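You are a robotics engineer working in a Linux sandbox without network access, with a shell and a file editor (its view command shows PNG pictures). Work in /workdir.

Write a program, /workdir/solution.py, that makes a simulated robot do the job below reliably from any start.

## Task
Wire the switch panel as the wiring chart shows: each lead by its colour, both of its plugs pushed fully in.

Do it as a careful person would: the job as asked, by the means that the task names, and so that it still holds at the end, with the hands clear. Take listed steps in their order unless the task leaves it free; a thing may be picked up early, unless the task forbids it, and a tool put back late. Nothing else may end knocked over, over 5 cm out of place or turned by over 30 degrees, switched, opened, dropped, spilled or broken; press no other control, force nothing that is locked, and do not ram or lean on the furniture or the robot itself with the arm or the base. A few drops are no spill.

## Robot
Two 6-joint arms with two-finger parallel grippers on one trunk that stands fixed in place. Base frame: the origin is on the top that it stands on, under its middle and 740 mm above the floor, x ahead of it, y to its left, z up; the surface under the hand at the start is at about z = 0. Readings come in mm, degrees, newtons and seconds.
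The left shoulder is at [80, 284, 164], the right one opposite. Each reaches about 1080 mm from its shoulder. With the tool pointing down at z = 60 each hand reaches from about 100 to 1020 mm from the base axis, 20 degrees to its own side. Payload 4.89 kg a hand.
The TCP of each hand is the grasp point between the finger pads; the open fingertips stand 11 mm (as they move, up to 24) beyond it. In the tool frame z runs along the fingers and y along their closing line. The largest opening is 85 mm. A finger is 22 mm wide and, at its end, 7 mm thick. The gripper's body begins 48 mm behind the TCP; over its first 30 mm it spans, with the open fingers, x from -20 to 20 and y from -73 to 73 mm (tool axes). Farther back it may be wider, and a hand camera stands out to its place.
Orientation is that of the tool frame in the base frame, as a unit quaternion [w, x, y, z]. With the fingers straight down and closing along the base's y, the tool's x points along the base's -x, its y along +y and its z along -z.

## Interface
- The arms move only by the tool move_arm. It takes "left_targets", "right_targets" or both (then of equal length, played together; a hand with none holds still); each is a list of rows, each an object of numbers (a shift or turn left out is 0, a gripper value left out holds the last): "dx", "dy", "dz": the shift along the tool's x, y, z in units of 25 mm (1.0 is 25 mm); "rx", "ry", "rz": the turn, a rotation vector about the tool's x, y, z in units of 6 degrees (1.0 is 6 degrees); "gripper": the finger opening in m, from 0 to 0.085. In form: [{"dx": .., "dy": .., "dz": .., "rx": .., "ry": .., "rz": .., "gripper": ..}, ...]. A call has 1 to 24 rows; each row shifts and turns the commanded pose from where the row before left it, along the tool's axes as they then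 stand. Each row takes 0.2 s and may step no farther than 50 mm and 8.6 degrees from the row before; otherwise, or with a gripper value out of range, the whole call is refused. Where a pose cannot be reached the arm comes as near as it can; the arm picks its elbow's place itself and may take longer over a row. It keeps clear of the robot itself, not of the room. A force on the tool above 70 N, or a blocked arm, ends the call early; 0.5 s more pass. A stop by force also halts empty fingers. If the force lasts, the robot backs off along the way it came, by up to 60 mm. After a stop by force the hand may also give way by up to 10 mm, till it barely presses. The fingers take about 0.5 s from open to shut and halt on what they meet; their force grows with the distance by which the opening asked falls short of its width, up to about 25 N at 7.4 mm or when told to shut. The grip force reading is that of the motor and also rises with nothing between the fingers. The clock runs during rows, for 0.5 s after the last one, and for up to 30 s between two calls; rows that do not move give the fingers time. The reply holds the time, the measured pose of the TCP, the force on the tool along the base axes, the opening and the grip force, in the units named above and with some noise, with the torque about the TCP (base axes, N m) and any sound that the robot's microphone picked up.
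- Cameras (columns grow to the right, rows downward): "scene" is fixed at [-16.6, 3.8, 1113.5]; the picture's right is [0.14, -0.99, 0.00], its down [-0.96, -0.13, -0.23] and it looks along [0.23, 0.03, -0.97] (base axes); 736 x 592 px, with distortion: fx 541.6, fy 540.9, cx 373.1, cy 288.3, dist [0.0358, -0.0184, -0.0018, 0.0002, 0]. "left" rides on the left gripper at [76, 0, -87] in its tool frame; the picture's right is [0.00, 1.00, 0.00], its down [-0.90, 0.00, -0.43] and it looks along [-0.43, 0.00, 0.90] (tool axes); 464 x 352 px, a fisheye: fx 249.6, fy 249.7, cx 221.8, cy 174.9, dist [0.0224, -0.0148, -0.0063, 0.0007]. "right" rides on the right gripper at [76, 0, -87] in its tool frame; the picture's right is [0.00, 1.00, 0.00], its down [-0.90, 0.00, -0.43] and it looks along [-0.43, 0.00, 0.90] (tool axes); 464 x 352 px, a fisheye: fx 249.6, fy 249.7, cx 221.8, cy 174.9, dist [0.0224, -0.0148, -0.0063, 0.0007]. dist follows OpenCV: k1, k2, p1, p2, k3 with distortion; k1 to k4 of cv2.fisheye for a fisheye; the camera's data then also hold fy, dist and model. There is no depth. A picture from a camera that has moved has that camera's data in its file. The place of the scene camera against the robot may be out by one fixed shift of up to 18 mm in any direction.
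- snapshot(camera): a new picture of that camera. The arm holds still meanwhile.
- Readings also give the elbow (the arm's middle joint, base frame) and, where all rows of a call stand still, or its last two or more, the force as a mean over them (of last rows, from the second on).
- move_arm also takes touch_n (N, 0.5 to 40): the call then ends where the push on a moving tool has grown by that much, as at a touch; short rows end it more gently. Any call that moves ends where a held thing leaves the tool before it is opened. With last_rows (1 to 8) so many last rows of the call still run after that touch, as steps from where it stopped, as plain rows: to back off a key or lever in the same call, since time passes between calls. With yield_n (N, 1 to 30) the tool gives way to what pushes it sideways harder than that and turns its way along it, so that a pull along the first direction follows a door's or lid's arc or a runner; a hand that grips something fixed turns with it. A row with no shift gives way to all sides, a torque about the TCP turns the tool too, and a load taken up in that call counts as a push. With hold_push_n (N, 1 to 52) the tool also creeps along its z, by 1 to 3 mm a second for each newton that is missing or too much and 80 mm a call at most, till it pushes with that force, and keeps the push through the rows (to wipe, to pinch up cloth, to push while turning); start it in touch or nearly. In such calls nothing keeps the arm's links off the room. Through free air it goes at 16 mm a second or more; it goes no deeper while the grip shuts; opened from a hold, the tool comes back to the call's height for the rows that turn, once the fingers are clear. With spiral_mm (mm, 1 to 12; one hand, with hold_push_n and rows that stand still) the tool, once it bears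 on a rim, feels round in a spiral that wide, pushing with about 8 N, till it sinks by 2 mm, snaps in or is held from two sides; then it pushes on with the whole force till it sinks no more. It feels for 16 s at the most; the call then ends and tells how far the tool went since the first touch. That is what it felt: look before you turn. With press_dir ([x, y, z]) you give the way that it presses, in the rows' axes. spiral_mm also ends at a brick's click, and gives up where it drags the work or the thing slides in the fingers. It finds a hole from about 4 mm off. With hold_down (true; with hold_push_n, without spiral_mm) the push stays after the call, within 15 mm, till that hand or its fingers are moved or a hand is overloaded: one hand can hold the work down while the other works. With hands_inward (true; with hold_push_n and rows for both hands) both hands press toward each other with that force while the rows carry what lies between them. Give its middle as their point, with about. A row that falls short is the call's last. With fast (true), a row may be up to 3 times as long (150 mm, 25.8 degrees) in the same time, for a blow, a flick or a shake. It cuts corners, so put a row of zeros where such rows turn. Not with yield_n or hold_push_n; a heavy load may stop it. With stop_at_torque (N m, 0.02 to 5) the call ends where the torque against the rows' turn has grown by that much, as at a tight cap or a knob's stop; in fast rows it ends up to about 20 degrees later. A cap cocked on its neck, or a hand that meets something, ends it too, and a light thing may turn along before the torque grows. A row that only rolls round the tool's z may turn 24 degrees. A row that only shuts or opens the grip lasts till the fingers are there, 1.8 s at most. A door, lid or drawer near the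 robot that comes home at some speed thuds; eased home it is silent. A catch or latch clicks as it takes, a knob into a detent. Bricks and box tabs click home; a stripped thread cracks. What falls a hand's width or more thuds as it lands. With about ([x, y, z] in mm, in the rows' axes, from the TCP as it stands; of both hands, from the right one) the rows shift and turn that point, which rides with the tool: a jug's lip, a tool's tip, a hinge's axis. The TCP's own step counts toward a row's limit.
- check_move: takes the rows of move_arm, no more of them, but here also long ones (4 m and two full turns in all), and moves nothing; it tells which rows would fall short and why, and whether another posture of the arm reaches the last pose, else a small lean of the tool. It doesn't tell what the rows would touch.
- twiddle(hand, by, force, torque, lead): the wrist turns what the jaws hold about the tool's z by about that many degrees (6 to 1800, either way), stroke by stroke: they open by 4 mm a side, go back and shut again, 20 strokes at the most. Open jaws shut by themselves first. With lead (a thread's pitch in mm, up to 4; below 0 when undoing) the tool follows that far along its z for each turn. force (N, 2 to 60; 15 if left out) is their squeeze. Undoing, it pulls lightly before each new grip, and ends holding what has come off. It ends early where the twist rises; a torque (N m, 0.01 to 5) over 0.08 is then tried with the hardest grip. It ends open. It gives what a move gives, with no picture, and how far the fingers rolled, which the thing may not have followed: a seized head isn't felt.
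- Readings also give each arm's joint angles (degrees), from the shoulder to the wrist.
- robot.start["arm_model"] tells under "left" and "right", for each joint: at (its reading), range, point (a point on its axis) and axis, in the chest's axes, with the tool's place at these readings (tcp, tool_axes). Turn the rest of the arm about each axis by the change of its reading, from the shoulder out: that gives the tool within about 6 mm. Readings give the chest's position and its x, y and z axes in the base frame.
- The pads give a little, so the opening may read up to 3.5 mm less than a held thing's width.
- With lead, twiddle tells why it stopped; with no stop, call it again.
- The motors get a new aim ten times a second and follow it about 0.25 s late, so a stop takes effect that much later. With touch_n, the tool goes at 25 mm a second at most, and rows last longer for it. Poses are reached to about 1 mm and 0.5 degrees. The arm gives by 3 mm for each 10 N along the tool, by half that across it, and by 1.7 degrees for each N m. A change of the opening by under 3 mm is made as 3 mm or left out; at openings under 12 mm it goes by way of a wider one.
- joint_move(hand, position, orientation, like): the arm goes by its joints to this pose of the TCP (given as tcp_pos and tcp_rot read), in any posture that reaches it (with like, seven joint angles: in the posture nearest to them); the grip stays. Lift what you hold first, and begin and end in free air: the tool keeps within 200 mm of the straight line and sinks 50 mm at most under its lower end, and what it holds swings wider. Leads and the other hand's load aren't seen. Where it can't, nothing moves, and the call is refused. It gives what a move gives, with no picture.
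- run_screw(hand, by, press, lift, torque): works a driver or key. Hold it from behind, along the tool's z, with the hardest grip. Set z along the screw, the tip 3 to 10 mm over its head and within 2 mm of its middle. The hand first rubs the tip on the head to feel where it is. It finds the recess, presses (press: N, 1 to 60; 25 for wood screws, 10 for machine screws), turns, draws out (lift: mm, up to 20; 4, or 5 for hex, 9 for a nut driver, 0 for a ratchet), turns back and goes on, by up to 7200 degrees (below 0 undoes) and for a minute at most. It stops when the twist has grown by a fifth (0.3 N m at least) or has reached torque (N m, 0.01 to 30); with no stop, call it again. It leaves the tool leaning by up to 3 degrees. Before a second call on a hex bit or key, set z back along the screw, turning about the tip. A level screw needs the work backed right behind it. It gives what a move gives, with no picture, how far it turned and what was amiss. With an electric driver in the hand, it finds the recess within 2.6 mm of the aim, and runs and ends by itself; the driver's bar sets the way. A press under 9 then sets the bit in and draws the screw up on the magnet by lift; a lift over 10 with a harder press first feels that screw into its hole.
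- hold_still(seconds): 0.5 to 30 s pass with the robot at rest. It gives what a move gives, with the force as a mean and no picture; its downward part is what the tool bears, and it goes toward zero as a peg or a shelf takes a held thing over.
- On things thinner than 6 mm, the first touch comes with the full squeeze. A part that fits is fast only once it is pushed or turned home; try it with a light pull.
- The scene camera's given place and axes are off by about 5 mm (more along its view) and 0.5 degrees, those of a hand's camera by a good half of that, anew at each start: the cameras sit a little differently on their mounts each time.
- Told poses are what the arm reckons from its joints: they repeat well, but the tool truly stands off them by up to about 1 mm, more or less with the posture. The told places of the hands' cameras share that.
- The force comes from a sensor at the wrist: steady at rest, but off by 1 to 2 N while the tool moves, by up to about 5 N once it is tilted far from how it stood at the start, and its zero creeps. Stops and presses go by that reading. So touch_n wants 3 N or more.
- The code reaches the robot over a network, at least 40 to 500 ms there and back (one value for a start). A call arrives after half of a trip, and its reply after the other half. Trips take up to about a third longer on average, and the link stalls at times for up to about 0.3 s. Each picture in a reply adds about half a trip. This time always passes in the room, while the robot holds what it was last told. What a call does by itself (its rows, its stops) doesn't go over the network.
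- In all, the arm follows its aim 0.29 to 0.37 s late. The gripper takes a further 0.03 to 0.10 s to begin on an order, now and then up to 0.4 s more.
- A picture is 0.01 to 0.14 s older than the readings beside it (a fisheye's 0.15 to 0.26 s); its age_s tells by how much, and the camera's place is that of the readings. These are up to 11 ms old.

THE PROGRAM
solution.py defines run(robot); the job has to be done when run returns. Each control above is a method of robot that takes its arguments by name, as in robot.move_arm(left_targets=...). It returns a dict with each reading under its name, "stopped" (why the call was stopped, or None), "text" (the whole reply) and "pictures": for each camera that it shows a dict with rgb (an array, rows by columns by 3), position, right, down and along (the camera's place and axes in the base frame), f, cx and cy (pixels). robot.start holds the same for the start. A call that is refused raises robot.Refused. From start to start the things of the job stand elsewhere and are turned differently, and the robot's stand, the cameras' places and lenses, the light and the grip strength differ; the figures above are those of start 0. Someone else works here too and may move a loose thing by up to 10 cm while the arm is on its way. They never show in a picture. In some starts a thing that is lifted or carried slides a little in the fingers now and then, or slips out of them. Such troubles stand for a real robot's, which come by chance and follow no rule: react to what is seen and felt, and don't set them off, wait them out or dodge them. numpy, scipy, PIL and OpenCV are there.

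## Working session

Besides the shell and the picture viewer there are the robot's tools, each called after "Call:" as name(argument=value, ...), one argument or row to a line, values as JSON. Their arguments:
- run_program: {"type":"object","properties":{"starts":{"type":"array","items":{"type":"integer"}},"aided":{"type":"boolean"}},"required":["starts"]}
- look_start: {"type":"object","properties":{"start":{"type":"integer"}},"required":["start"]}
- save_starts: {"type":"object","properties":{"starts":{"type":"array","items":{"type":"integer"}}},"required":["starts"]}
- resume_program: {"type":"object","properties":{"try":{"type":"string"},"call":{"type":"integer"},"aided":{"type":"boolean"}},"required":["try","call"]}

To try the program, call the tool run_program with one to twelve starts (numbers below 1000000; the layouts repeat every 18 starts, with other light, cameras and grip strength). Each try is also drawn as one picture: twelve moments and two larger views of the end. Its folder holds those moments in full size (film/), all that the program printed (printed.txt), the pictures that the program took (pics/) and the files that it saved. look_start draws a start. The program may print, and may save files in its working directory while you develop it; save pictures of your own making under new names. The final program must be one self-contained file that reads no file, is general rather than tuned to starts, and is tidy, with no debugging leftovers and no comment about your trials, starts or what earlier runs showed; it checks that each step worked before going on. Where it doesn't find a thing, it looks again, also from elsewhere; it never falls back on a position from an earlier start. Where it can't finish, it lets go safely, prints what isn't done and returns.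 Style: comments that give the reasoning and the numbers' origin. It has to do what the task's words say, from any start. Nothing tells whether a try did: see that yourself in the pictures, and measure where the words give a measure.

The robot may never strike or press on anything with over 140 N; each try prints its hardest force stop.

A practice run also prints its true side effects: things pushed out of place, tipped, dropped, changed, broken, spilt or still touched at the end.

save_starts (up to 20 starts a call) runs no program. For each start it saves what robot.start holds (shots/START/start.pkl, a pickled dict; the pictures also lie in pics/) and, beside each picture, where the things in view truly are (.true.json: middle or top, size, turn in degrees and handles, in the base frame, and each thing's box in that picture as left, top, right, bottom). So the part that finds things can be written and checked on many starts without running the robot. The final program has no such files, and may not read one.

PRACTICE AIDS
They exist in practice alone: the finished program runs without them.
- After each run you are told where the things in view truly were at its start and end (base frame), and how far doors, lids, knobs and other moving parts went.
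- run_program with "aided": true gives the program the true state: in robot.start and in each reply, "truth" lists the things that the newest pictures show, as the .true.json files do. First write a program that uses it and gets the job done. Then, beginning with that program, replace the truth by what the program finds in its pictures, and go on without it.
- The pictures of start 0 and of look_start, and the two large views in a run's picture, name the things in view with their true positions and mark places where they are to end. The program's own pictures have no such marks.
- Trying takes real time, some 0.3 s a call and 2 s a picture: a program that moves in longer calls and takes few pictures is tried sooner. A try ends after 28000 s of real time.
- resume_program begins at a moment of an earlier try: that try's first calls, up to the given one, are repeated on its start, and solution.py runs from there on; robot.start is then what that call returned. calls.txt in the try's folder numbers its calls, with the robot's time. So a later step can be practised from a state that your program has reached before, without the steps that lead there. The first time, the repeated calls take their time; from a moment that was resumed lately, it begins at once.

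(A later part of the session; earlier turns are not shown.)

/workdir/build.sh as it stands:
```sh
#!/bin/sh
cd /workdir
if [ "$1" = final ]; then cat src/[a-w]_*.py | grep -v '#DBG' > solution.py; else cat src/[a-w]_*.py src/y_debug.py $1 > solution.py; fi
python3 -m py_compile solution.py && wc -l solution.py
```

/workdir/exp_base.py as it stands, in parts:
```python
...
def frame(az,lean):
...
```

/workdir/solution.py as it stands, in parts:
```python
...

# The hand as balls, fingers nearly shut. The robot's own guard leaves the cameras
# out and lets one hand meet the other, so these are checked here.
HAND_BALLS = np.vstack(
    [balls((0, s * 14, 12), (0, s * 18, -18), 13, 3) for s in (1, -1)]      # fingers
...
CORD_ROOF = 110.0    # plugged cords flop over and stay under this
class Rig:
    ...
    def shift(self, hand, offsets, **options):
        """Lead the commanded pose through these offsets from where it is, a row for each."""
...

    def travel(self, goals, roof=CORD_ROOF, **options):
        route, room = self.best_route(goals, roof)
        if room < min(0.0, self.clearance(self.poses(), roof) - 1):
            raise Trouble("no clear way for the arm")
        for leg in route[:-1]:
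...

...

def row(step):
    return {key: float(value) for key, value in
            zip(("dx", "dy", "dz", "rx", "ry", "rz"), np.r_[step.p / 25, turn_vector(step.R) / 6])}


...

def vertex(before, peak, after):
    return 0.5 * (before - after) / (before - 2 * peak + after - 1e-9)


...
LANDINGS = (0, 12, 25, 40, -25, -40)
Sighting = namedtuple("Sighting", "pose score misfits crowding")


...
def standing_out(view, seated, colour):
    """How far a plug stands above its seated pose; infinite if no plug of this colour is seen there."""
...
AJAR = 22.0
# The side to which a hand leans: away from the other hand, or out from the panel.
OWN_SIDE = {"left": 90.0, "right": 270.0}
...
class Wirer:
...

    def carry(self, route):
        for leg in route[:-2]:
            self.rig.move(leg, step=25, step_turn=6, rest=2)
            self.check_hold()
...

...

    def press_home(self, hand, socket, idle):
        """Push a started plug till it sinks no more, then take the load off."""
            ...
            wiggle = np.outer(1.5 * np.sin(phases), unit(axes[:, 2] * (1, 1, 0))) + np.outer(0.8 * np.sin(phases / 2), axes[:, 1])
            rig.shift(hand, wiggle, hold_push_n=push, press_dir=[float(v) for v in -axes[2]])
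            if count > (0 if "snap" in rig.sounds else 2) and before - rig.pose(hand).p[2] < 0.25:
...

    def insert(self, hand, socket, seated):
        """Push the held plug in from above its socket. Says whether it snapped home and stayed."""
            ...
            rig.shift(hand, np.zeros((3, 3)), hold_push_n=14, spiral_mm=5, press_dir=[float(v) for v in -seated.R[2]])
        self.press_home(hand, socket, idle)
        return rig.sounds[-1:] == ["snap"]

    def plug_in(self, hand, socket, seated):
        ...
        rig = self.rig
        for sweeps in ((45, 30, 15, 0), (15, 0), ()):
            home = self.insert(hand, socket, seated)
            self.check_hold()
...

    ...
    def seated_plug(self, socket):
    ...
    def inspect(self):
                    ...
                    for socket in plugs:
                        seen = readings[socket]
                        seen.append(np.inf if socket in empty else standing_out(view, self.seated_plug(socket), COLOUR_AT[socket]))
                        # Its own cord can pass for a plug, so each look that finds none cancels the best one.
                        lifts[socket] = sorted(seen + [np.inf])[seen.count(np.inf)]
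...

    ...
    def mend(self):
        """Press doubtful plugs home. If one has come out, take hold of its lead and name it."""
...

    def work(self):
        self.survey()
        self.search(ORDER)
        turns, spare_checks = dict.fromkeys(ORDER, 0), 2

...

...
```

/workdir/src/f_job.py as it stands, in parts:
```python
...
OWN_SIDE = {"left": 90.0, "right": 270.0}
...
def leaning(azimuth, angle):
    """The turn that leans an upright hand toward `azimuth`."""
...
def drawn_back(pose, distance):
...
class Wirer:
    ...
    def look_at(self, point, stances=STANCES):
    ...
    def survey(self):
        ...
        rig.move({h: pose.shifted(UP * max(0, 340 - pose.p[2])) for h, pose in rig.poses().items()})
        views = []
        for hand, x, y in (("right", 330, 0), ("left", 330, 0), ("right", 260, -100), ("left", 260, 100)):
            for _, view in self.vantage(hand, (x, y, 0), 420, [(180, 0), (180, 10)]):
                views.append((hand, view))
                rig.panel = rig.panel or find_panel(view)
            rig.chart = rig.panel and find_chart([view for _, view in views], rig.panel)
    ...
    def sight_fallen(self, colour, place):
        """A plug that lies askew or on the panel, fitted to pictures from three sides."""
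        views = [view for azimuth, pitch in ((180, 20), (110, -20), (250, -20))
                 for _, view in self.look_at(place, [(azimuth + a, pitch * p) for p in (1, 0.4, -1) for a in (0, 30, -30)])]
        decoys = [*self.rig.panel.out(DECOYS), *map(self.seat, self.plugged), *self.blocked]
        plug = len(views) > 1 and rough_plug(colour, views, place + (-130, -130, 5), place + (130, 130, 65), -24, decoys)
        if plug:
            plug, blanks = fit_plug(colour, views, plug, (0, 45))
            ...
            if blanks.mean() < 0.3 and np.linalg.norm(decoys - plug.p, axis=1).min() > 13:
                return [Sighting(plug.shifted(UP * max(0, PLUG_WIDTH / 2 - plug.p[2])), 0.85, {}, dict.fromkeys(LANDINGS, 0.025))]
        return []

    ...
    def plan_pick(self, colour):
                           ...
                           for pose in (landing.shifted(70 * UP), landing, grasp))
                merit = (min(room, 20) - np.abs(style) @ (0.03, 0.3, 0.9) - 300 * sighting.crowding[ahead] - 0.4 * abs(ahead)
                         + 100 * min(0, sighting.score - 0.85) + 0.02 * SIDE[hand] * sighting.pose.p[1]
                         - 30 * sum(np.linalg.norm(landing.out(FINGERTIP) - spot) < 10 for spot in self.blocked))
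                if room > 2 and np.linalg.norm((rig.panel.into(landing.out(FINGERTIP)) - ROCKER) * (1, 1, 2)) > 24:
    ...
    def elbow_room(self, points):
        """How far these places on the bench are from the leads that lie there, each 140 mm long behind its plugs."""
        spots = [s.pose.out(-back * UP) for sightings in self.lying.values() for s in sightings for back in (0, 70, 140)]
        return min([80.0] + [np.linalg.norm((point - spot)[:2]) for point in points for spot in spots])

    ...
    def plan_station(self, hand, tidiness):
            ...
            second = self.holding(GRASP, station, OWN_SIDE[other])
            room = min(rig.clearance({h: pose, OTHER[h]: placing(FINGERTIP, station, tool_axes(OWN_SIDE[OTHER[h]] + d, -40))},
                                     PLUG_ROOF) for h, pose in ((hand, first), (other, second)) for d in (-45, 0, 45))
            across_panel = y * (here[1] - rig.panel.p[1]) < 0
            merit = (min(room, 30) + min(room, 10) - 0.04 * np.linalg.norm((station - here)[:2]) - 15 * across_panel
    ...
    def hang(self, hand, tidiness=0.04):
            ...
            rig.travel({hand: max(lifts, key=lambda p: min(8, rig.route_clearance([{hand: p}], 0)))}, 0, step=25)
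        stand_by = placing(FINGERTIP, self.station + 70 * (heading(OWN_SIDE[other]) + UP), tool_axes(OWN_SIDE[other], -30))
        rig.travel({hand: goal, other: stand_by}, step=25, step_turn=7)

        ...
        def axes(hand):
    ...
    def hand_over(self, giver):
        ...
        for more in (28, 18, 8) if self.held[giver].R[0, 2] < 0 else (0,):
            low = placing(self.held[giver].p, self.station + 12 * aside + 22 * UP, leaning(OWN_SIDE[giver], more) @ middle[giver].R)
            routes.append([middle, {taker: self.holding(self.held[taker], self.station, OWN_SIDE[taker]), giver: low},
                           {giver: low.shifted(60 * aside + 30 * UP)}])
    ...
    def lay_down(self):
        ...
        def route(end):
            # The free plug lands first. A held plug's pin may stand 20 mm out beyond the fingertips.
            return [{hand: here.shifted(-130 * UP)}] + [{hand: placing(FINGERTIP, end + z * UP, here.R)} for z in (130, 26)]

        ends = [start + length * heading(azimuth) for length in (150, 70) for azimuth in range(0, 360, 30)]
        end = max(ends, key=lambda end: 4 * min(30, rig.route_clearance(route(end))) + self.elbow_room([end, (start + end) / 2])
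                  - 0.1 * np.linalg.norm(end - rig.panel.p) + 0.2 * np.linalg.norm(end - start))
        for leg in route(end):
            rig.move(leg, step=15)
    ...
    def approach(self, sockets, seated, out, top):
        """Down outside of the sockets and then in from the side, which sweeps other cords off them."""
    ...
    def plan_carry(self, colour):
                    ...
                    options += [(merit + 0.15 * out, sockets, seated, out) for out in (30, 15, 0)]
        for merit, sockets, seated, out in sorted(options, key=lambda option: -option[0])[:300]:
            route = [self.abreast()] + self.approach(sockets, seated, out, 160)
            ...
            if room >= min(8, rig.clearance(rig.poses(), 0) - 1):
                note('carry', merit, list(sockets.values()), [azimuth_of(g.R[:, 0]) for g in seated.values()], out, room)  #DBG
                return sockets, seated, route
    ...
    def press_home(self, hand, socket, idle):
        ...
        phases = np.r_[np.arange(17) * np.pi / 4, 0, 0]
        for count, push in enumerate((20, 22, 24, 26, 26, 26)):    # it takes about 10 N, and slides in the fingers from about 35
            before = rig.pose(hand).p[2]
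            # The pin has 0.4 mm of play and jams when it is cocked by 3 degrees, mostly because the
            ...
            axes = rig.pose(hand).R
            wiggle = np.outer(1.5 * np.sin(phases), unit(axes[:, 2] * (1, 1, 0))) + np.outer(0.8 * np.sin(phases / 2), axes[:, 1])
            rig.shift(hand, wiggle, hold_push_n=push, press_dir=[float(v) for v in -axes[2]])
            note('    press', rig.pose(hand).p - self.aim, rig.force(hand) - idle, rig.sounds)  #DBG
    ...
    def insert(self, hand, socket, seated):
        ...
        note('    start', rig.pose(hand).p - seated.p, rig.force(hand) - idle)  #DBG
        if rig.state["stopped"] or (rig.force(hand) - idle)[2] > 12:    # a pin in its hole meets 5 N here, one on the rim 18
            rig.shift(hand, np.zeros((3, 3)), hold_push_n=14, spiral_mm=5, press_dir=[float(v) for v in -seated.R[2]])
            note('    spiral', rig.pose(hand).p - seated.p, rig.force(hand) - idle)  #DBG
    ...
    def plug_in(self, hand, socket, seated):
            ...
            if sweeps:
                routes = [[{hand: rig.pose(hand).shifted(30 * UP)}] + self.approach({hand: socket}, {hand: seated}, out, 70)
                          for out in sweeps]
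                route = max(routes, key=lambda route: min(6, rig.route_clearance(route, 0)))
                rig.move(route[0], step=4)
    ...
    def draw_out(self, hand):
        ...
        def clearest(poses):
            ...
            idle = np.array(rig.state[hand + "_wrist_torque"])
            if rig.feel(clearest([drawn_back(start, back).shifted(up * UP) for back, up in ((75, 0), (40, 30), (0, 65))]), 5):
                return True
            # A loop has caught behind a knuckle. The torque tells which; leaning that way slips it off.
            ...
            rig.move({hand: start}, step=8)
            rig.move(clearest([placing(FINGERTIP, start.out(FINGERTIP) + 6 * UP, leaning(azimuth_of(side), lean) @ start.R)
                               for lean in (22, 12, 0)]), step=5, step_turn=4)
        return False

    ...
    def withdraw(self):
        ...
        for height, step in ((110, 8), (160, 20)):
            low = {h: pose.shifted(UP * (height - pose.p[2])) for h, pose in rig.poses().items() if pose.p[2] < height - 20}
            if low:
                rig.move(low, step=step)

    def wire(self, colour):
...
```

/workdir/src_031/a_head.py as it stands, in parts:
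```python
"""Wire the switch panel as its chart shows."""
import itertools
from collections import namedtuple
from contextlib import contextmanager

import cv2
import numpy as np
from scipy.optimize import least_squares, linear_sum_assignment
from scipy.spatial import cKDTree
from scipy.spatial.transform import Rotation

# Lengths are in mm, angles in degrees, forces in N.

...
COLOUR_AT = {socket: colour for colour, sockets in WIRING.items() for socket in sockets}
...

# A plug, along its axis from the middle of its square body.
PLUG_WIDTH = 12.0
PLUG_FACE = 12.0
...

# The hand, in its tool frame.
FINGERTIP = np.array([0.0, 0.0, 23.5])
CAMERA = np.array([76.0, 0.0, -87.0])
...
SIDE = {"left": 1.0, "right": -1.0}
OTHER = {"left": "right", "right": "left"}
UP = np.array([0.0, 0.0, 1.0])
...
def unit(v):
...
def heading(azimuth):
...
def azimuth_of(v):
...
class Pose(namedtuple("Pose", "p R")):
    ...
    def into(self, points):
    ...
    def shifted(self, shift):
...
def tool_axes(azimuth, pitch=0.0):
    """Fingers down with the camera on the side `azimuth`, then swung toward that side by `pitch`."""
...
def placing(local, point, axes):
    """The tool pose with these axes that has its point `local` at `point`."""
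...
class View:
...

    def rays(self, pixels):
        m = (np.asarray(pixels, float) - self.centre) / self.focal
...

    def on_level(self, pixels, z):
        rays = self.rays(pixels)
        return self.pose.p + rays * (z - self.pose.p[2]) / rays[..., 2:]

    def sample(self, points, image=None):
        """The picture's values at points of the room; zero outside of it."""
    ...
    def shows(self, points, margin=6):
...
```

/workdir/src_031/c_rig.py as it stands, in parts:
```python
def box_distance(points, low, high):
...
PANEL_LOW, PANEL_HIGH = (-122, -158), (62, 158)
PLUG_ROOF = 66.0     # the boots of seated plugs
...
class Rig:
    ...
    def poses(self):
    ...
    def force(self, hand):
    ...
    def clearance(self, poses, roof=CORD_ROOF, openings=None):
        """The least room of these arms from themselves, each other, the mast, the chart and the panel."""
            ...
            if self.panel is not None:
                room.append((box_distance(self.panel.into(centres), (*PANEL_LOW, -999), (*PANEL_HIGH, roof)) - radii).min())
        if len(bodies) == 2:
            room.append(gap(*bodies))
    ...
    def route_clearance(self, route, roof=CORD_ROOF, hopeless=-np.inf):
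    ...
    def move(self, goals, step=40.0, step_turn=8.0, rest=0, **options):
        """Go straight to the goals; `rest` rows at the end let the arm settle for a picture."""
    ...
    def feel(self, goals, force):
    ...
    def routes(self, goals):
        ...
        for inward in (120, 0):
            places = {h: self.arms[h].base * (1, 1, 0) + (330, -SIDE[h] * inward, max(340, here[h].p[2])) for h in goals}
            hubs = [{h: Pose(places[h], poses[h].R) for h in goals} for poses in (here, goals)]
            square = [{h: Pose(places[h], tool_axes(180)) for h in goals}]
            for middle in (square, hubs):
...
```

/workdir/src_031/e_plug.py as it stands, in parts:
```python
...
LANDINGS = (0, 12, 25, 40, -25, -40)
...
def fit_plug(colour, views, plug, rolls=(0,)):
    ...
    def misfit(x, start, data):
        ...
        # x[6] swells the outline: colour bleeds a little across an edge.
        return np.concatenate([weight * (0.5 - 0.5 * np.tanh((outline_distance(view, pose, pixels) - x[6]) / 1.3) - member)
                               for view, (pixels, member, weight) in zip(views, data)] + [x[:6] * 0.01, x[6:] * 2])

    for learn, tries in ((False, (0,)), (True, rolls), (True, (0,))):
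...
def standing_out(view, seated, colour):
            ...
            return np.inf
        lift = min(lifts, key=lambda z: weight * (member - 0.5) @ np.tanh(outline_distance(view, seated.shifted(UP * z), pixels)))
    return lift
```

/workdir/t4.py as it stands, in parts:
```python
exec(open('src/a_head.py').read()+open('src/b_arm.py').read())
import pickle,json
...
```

```bash
cd /workdir && rm -rf src_036 && cp -r src src_036 && python3 - <<'EOF'
import glob
F={f:open(f).read() for f in sorted(glob.glob('src/[a-w]_*.py'))}
def rep(a,b):
    hits=[f for f in F if a in F[f]]
    assert len(hits)==1 and F[hits[0]].count(a)==1,(a,hits); F[hits[0]]=F[hits[0]].replace(a,b)
rep('''"""Wire the switch panel as its chart shows."""
''','''"""Wire the switch panel as its chart shows.

The plugs lie flat and the sockets face up, so a plug cannot go in as it was picked up. One hand
therefore lifts a lead, the other takes the plug that then hangs pin down, and the first lets go and
takes its own plug in the same way. Both plugs are pushed in before either hand lets go, so that no
loose end trails over the panel. At the end every plug is looked at, and pressed again if in doubt.

All seeing is done with the hand cameras, which are first calibrated on the panel's sockets.
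Where there is a choice of poses, its "merit" is counted in mm of clearance: the weights say
how much clearance a shorter way or a plainer grasp is worth.
"""
''')
rep('''    def on_level(self, pixels, z):
        rays = self.rays(pixels)
        return self.pose.p + rays * (z - self.pose.p[2]) / rays[..., 2:]

''','')
rep('''# A plug, along its axis from the middle of its square body.
''','''# A plug: its width as the gripper reads it, and the ends of its body and of its boot
# as the pictures give them, along its axis from the middle of the body.
''')
rep('''# The hand, in its tool frame.
''','''# The shut fingertips and the hand camera in the tool frame, from the robot's description.
''')
rep('''                room.append((box_distance(self.panel.into(centres), (*PANEL_LOW, -999), (*PANEL_HIGH, roof)) - radii).min())
''','''                box = (*PANEL_LOW, -999), (*PANEL_HIGH, roof)
                room.append((box_distance(self.panel.into(centres), *box) - radii).min())
''')
rep('''            places = {h: self.arms[h].base * (1, 1, 0) + (330, -SIDE[h] * inward, max(340, here[h].p[2])) for h in goals}
''','''            places = {h: self.arms[h].base * (1, 1, 0) + (330, -SIDE[h] * inward, max(340, here[h].p[2]))
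                      for h in goals}
''')
rep('''        return np.concatenate([weight * (0.5 - 0.5 * np.tanh((outline_distance(view, pose, pixels) - x[6]) / 1.3) - member)
                               for view, (pixels, member, weight) in zip(views, data)] + [x[:6] * 0.01, x[6:] * 2])
''','''        errors = [weight * (0.5 - 0.5 * np.tanh((outline_distance(view, pose, pixels) - x[6]) / 1.3) - member)
                  for view, (pixels, member, weight) in zip(views, data)]
        return np.concatenate(errors + [x[:6] * 0.01, x[6:] * 2])
''')
rep('''        lift = min(lifts, key=lambda z: weight * (member - 0.5) @ np.tanh(outline_distance(view, seated.shifted(UP * z), pixels)))
''','''        outlines = np.tanh([outline_distance(view, seated.shifted(UP * z), pixels) for z in lifts])
        lift = lifts[np.argmin(outlines @ (weight * (member - 0.5)))]
''')
rep('''        views = [view for azimuth, pitch in ((180, 20), (110, -20), (250, -20))
                 for _, view in self.look_at(place, [(azimuth + a, pitch * p) for p in (1, 0.4, -1) for a in (0, 30, -30)])]
''','''        views = []
        for azimuth, pitch in ((180, 20), (110, -20), (250, -20)):
            stances = [(azimuth + swing, pitch * share) for share in (1, 0.4, -1) for swing in (0, 30, -30)]
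            views += [view for _, view in self.look_at(place, stances)]
''')
rep('''        plug = len(views) > 1 and rough_plug(colour, views, place + (-130, -130, 5), place + (130, 130, 65), -24, decoys)
''','''        box = place + (-130, -130, 5), place + (130, 130, 65)       # half a lead's length to each side
        plug = len(views) > 1 and rough_plug(colour, views, *box, -24, decoys)
''')
rep('''                return [Sighting(plug.shifted(UP * max(0, PLUG_WIDTH / 2 - plug.p[2])), 0.85, {}, dict.fromkeys(LANDINGS, 0.025))]
''','''                # It counts as plainly seen, and as lying on a cord.
                plug = plug.shifted(UP * max(0, PLUG_WIDTH / 2 - plug.p[2]))
                return [Sighting(plug, 0.85, {}, dict.fromkeys(LANDINGS, 0.025))]
''')
rep('''                merit = (min(room, 20) - np.abs(style) @ (0.03, 0.3, 0.9) - 300 * sighting.crowding[ahead] - 0.4 * abs(ahead)
''','''                merit = (min(room, 20) - np.abs(style) @ (0.03, 0.3, 0.9)
                         - 300 * sighting.crowding[ahead] - 0.4 * abs(ahead)
''')
rep('''        spots = [s.pose.out(-back * UP) for sightings in self.lying.values() for s in sightings for back in (0, 70, 140)]
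''','''        spots = [s.pose.out(-back * UP) for seen in self.lying.values() for s in seen for back in (0, 70, 140)]
''')
rep('''            room = min(rig.clearance({h: pose, OTHER[h]: placing(FINGERTIP, station, tool_axes(OWN_SIDE[OTHER[h]] + d, -40))},
                                     PLUG_ROOF) for h, pose in ((hand, first), (other, second)) for d in (-45, 0, 45))
''','''            pairs = [{OTHER[catcher]: pose, catcher: placing(FINGERTIP, station, tool_axes(OWN_SIDE[catcher] + a, -40))}
                     for catcher, pose in ((other, first), (hand, second)) for a in (-45, 0, 45)]
            room = min(rig.clearance(pair, PLUG_ROOF) for pair in pairs)
''')
rep('''        stand_by = placing(FINGERTIP, self.station + 70 * (heading(OWN_SIDE[other]) + UP), tool_axes(OWN_SIDE[other], -30))
''','''        side = OWN_SIDE[other]
        stand_by = placing(FINGERTIP, self.station + 70 * (heading(side) + UP), tool_axes(side, -30))
''')
rep('''            low = placing(self.held[giver].p, self.station + 12 * aside + 22 * UP, leaning(OWN_SIDE[giver], more) @ middle[giver].R)
''','''            axes = leaning(OWN_SIDE[giver], more) @ middle[giver].R
            low = placing(self.held[giver].p, self.station + 12 * aside + 22 * UP, axes)
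''')
rep('''            return [{hand: here.shifted(-130 * UP)}] + [{hand: placing(FINGERTIP, end + z * UP, here.R)} for z in (130, 26)]

        ends = [start + length * heading(azimuth) for length in (150, 70) for azimuth in range(0, 360, 30)]
        end = max(ends, key=lambda end: 4 * min(30, rig.route_clearance(route(end))) + self.elbow_room([end, (start + end) / 2])
                  - 0.1 * np.linalg.norm(end - rig.panel.p) + 0.2 * np.linalg.norm(end - start))
''','''            poses = [here.shifted(-130 * UP)] + [placing(FINGERTIP, end + z * UP, here.R) for z in (130, 26)]
            return [{hand: pose} for pose in poses]

        def merit(end):
            return (min(30, rig.route_clearance(route(end))) + self.elbow_room([end, (start + end) / 2]) / 4
                    - np.linalg.norm(end - rig.panel.p) / 40 + np.linalg.norm(end - start) / 20)

        end = max((start + length * heading(a) for length in (150, 70) for a in range(0, 360, 30)), key=merit)
''')
rep('''        for count, push in enumerate((20, 22, 24, 26, 26, 26)):    # it takes about 10 N, and slides in the fingers from about 35
''','''        # A plug takes about 10 N to go in, and slides in the fingers from about 35.
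        for count, push in enumerate((20, 22, 24, 26, 26, 26)):
''')
rep('''            wiggle = np.outer(1.5 * np.sin(phases), unit(axes[:, 2] * (1, 1, 0))) + np.outer(0.8 * np.sin(phases / 2), axes[:, 1])
''','''            wiggle = (np.outer(1.5 * np.sin(phases), unit(axes[:, 2] * (1, 1, 0)))
                      + np.outer(0.8 * np.sin(phases / 2), axes[:, 1]))
''')
rep('''        if rig.state["stopped"] or (rig.force(hand) - idle)[2] > 12:    # a pin in its hole meets 5 N here, one on the rim 18
''','''        # At this depth a pin in its hole meets 5 N, one on the rim 18.
        if rig.state["stopped"] or (rig.force(hand) - idle)[2] > 12:
''')
rep('''                routes = [[{hand: rig.pose(hand).shifted(30 * UP)}] + self.approach({hand: socket}, {hand: seated}, out, 70)
                          for out in sweeps]
''','''                lifted = {hand: rig.pose(hand).shifted(30 * UP)}
                routes = [[lifted] + self.approach({hand: socket}, {hand: seated}, out, 70) for out in sweeps]
''')
rep('''            if rig.feel(clearest([drawn_back(start, back).shifted(up * UP) for back, up in ((75, 0), (40, 30), (0, 65))]), 5):
''','''            ends = [drawn_back(start, back).shifted(up * UP) for back, up in ((75, 0), (40, 30), (0, 65))]
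            if rig.feel(clearest(ends), 5):
''')
rep('''            rig.move(clearest([placing(FINGERTIP, start.out(FINGERTIP) + 6 * UP, leaning(azimuth_of(side), lean) @ start.R)
                               for lean in (22, 12, 0)]), step=5, step_turn=4)
''','''            leans = [placing(FINGERTIP, start.out(FINGERTIP) + 6 * UP, leaning(azimuth_of(side), angle) @ start.R)
                     for angle in (22, 12, 0)]
            rig.move(clearest(leans), step=5, step_turn=4)
''')
rep('''            low = {h: pose.shifted(UP * (height - pose.p[2])) for h, pose in rig.poses().items() if pose.p[2] < height - 20}
            if low:
                rig.move(low, step=step)
''','''            low = {hand: pose for hand, pose in rig.poses().items() if pose.p[2] < height - 20}
            if low:
                rig.move({hand: pose.shifted(UP * (height - pose.p[2])) for hand, pose in low.items()}, step=step)
''')
rep('''        for merit, sockets, seated, out in sorted(''','''        for _, sockets, seated, out in sorted(''')
rep("note('carry', merit,","note('carry', _,")
for f in F: open(f,'w').write(F[f])
EOF
./build.sh final; python3 lint.py; grep -h ' start \[' runs/0{23,24,32}_*/printed.txt | awk '{gsub(/[][]/,""); print int($8)}' | sort -n | uniq -c | tr '\n' ';'; echo; for r in runs/0{23,24,32}_*; do grep ' start \[' $r/printed.txt | awk '{gsub(/[][]/,""); print $8}' | sort -n | awk '{a[NR]=$1} END{printf "%s ", a[int(NR/3)]}'; done
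```

```text
1542 solution.py
1463 long 131 seen.append(np.inf if socket in empty else standing_out(view, self.seated_plug(socket), COLOUR_AT[socket]))
unused def rays
undefined set()
      6 0;      2 1;     10 2;     58 3;     70 4;     39 5;     44 6;     16 7;     13 8;      1 9;      2 10;      2 11;      3 14;      1 16;      1 17;      4 18;      2 19;      1 20;      5 21;      9 22;      6 23;      1 24;      3 26;      1 30;
1.1 4.1 3.6 4.1 4.0 4.0 4.2 3.7 4.4 4.5 6.7 3.7 4.1 4.3 4.1 4.2 4.0 4.6 3.1 4.1 4.8 5.7 4.5 3.6 
```

```bash
cd /workdir && python3 - <<'EOF'
import glob
F={f:open(f).read() for f in sorted(glob.glob('src/[a-w]_*.py'))}
def rep(a,b):
    hits=[f for f in F if a in F[f]]
    assert len(hits)==1 and F[hits[0]].count(a)==1,(a,hits); F[hits[0]]=F[hits[0]].replace(a,b)
s=F['src/a_head.py']; a=s.index('    def rays(self'); b=s.index('    def sample(self'); F['src/a_head.py']=s[:a]+s[b:]
rep('''                        seen = readings[socket]
                        seen.append(np.inf if socket in empty else standing_out(view, self.seated_plug(socket), COLOUR_AT[socket]))
''','''                        seen, seated = readings[socket], self.seated_plug(socket)
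                        seen.append(np.inf if socket in empty else standing_out(view, seated, COLOUR_AT[socket]))
''')
rep('def press_home(self, hand, socket, idle):','def press_home(self, hand, socket, idle, push=PUSH):')
rep('''        # A plug takes about 10 N to go in, and slides in the fingers from about 35.
        for count, push in enumerate((20, 22, 24, 26, 26, 26)):
''','''        for count in range(6):
''')
rep('rig.shift(hand, wiggle, hold_push_n=push, press_dir','rig.shift(hand, wiggle, hold_push_n=push + 2 * min(count, 3), press_dir')
rep('def insert(self, hand, socket, seated):','def insert(self, hand, socket, seated, push):')
rep('self.press_home(hand, socket, idle)\n','self.press_home(hand, socket, idle, push)\n')
rep('''        for sweeps in ((45, 30, 15, 0), (15, 0), ()):
''','''        # The last push may as well be harder, since after it the plug is taken anew anyway.
        for push, sweeps in ((PUSH, (45, 30, 15, 0)), (PUSH, (15, 0)), (1.5 * PUSH, ())):
''')
rep('home = self.insert(hand, socket, seated)','home = self.insert(hand, socket, seated, push)')
rep('''# The side to which a hand leans:''','''# A plug takes some 10 N to go in, and slides in the fingers from about 35.
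PUSH = 20.0
# The side to which a hand leans:''')
for f in F: open(f,'w').write(F[f])
EOF
./build.sh final; python3 lint.py; grep -h '  in True' -B1 runs/0{23,24,32}_*/printed.txt | grep press | awk '{gsub(/[][]/,""); printf "%d\n", $5+($5>0?0.5:-0.5)}' | sort -n | uniq -c | tr '\n' ';'; sed -n '1,60p' solution.py; grep -n '^# ---' solution.py; sed -n 290,312p solution.py
```

```text
1537 solution.py
undefined set()
      7 -1;     92 0;    121 1;     44 2;     15 3;      7 4;      1 5;"""Wire the switch panel as its chart shows.

The plugs lie flat and the sockets face up, so a plug cannot go in as it was picked up. One hand
therefore lifts a lead, the other takes the plug that then hangs pin down, and the first lets go and
takes its own plug in the same way. Both plugs are pushed in before either hand lets go, so that no
loose end trails over the panel. At the end every plug is looked at, and pressed again if in doubt.

All seeing is done with the hand cameras, which are first calibrated on the panel's sockets.
Where there is a choice of poses, its "merit" is counted in mm of clearance: the weights say
how much clearance a shorter way or a plainer grasp is worth.
"""
import itertools
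from collections import namedtuple
from contextlib import contextmanager

import cv2
import numpy as np
from scipy.optimize import least_squares, linear_sum_assignment
from scipy.spatial import cKDTree
from scipy.spatial.transform import Rotation

# Lengths are in mm, angles in degrees, forces in N.

# The legend of the wiring chart.
WIRING = {
    "brown": ("MAINS L", "SWITCH 1"),
    "red": ("SWITCH 2", "BOARD L"),
    "blue": ("MAINS N", "BOARD N"),
    "orange": ("BOARD M1", "CUT-OUT 1"),
    "yellow": ("CUT-OUT 2", "MOTOR A"),
    "purple": ("BOARD M2", "MOTOR B"),
}
COLOUR_AT = {socket: colour for colour, sockets in WIRING.items() for socket in sockets}

# The panel, triangulated from hand-camera pictures. Its frame lies on the bench
# under the middle of the BOARD row, x toward the chart, y toward MAINS.
SOCKET_TOP = 30.0
SOCKETS = {
    "MAINS L": (-38, 112), "MAINS N": (0, 112),
    "SWITCH 1": (-78, 61), "SWITCH 2": (-78, 23),
    "CUT-OUT 1": (-78, -37), "CUT-OUT 2": (-78, -75),
    "MOTOR A": (-28, -114), "MOTOR B": (10, -114),
    "BOARD M2": (0, 57), "BOARD L": (0, 19), "BOARD M1": (0, -19), "BOARD N": (0, -57),
}
SOCKET_POINTS = np.array([(x, y, SOCKET_TOP) for x, y in SOCKETS.values()])
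# The switch's red rocker must not be pressed. It and the yellow and blue capacitors could pass for plugs.
ROCKER = (-104, 42, 20)
DECOYS = [ROCKER, (34, 57, 24), (35, 33, 24)]

# A plug: its width as the gripper reads it, and the ends of its body and of its boot
# as the pictures give them, along its axis from the middle of the body.
PLUG_WIDTH = 12.0
PLUG_FACE = 12.0
PLUG_BOOT = -22.0

# The shut fingertips and the hand camera in the tool frame, from the robot's description.
FINGERTIP = np.array([0.0, 0.0, 23.5])
CAMERA = np.array([76.0, 0.0, -87.0])

HANDS = ("left", "right")
79:# ---------------------------------------------------------------- geometry
147:# ----------------------------------------------------------------- cameras
187:# ------------------------------------------------------ arms and obstacles
461:# ------------------------------------------------------- finding the panel
536:# ----------------------------------------- finding the chart and the plugs
792:# ------------------------------------------------------------------ the job


def box_distance(points, low, high):
    beyond = np.maximum(np.subtract(low, points), np.subtract(points, high))
    return np.linalg.norm(np.maximum(beyond, 0), axis=-1) + np.minimum(beyond.max(-1), 0)


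# The chart is a board that leans back; its frame lies at the middle of its foot, z up its face.
CHART_LEAN = turn([0, 28, 0])
CHART_BOX = (0, -212, 0), (170, 212, 302)
PANEL_LOW, PANEL_HIGH = (-122, -158), (62, 158)
PLUG_ROOF = 66.0     # the boots of seated plugs
CORD_ROOF = 110.0    # plugged cords flop over and stay under this


class Rig:
    """Moves the hands along checked routes and takes their pictures."""

    def __init__(self, robot):
        self.robot, self.state = robot, robot.start
        self.arms = {h: Arm(self.state["arm_model"][h], self.state["chest position"]) for h in HANDS}
        self.mount = {h: np.zeros(6) for h in HANDS}
        self.panel = self.chart = None
```

```bash
cd /workdir && python3 - <<'EOF'
import glob
F={f:open(f).read() for f in sorted(glob.glob('src/[a-w]_*.py'))}
def rep(a,b):
    hits=[f for f in F if a in F[f]]
    assert len(hits)==1 and F[hits[0]].count(a)==1,(a,hits); F[hits[0]]=F[hits[0]].replace(a,b)
rep('''def box_distance(points, low, high):
''','''# ------------------------------------------------------------------ moving

def box_distance(points, low, high):
    """How far points lie outside a box; below zero inside."""
''')
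rep('''# The chart is a board that leans back; its frame lies at the middle of its foot, z up its face.
''','''# The obstacles, with their sizes as measured. The chart is a board that leans back;
# its frame lies at the middle of its foot, z up its face.
''')
rep('''# The hand as balls, fingers nearly shut. The robot's own guard leaves the cameras
# out and lets one hand meet the other, so these are checked here.
''','''# The hand as balls, fingers nearly shut, sized from its description and from pictures. The robot's
# own guard leaves the cameras out and lets one hand meet the other, so these are checked here.
''')
rep('''def row(step):
''','''def row(step):
    """A step of the tool as a row of move_arm, whose units are 25 mm and 6 degrees."""
''')
rep('''def vertex(before, peak, after):
''','''def vertex(before, peak, after):
    """Where the parabola through three samples peaks, in samples from the middle one."""
''')
rep('''    def travel(self, goals, roof=CORD_ROOF, **options):
''','''    def travel(self, goals, roof=CORD_ROOF, **options):
        """Go to the goals by a clear route, taking the panel to be as high as `roof`."""
''')
rep('''    def carry(self, route):
''','''    def carry(self, route):
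        """Follow a route to the sockets, feeling the way on its last two legs, which pass among the cords."""
''')
rep('''    def work(self):
''','''    def work(self):
        """Wire lead after lead, each with two turns at the most, until a last look finds nothing to mend."""
''')
rep('''Sighting = namedtuple("Sighting", "pose score misfits crowding")
''','''# A lying plug: how well its outline fits, how badly each colour does, and how cluttered each landing is.
Sighting = namedtuple("Sighting", "pose score misfits crowding")
''')
for f in F: open(f,'w').write(F[f])
EOF
./build.sh final; python3 lint.py; grep -nE 'DBG|note\(|truth|pickle|open\(' solution.py; rm -rf src_037; cp -r src src_037; python3 -c "
print([18*k+l for k,l in zip((57,311,1290,4021,777,9013,15002,23456,31007,44444,50505,8642),(1,3,4,8,10,12,13,16,9,11,15,0))])"
```

```text
1547 solution.py
undefined set()
[1027, 5601, 23224, 72386, 13996, 162246, 270049, 422224, 558135, 800003, 909105, 155556]
```

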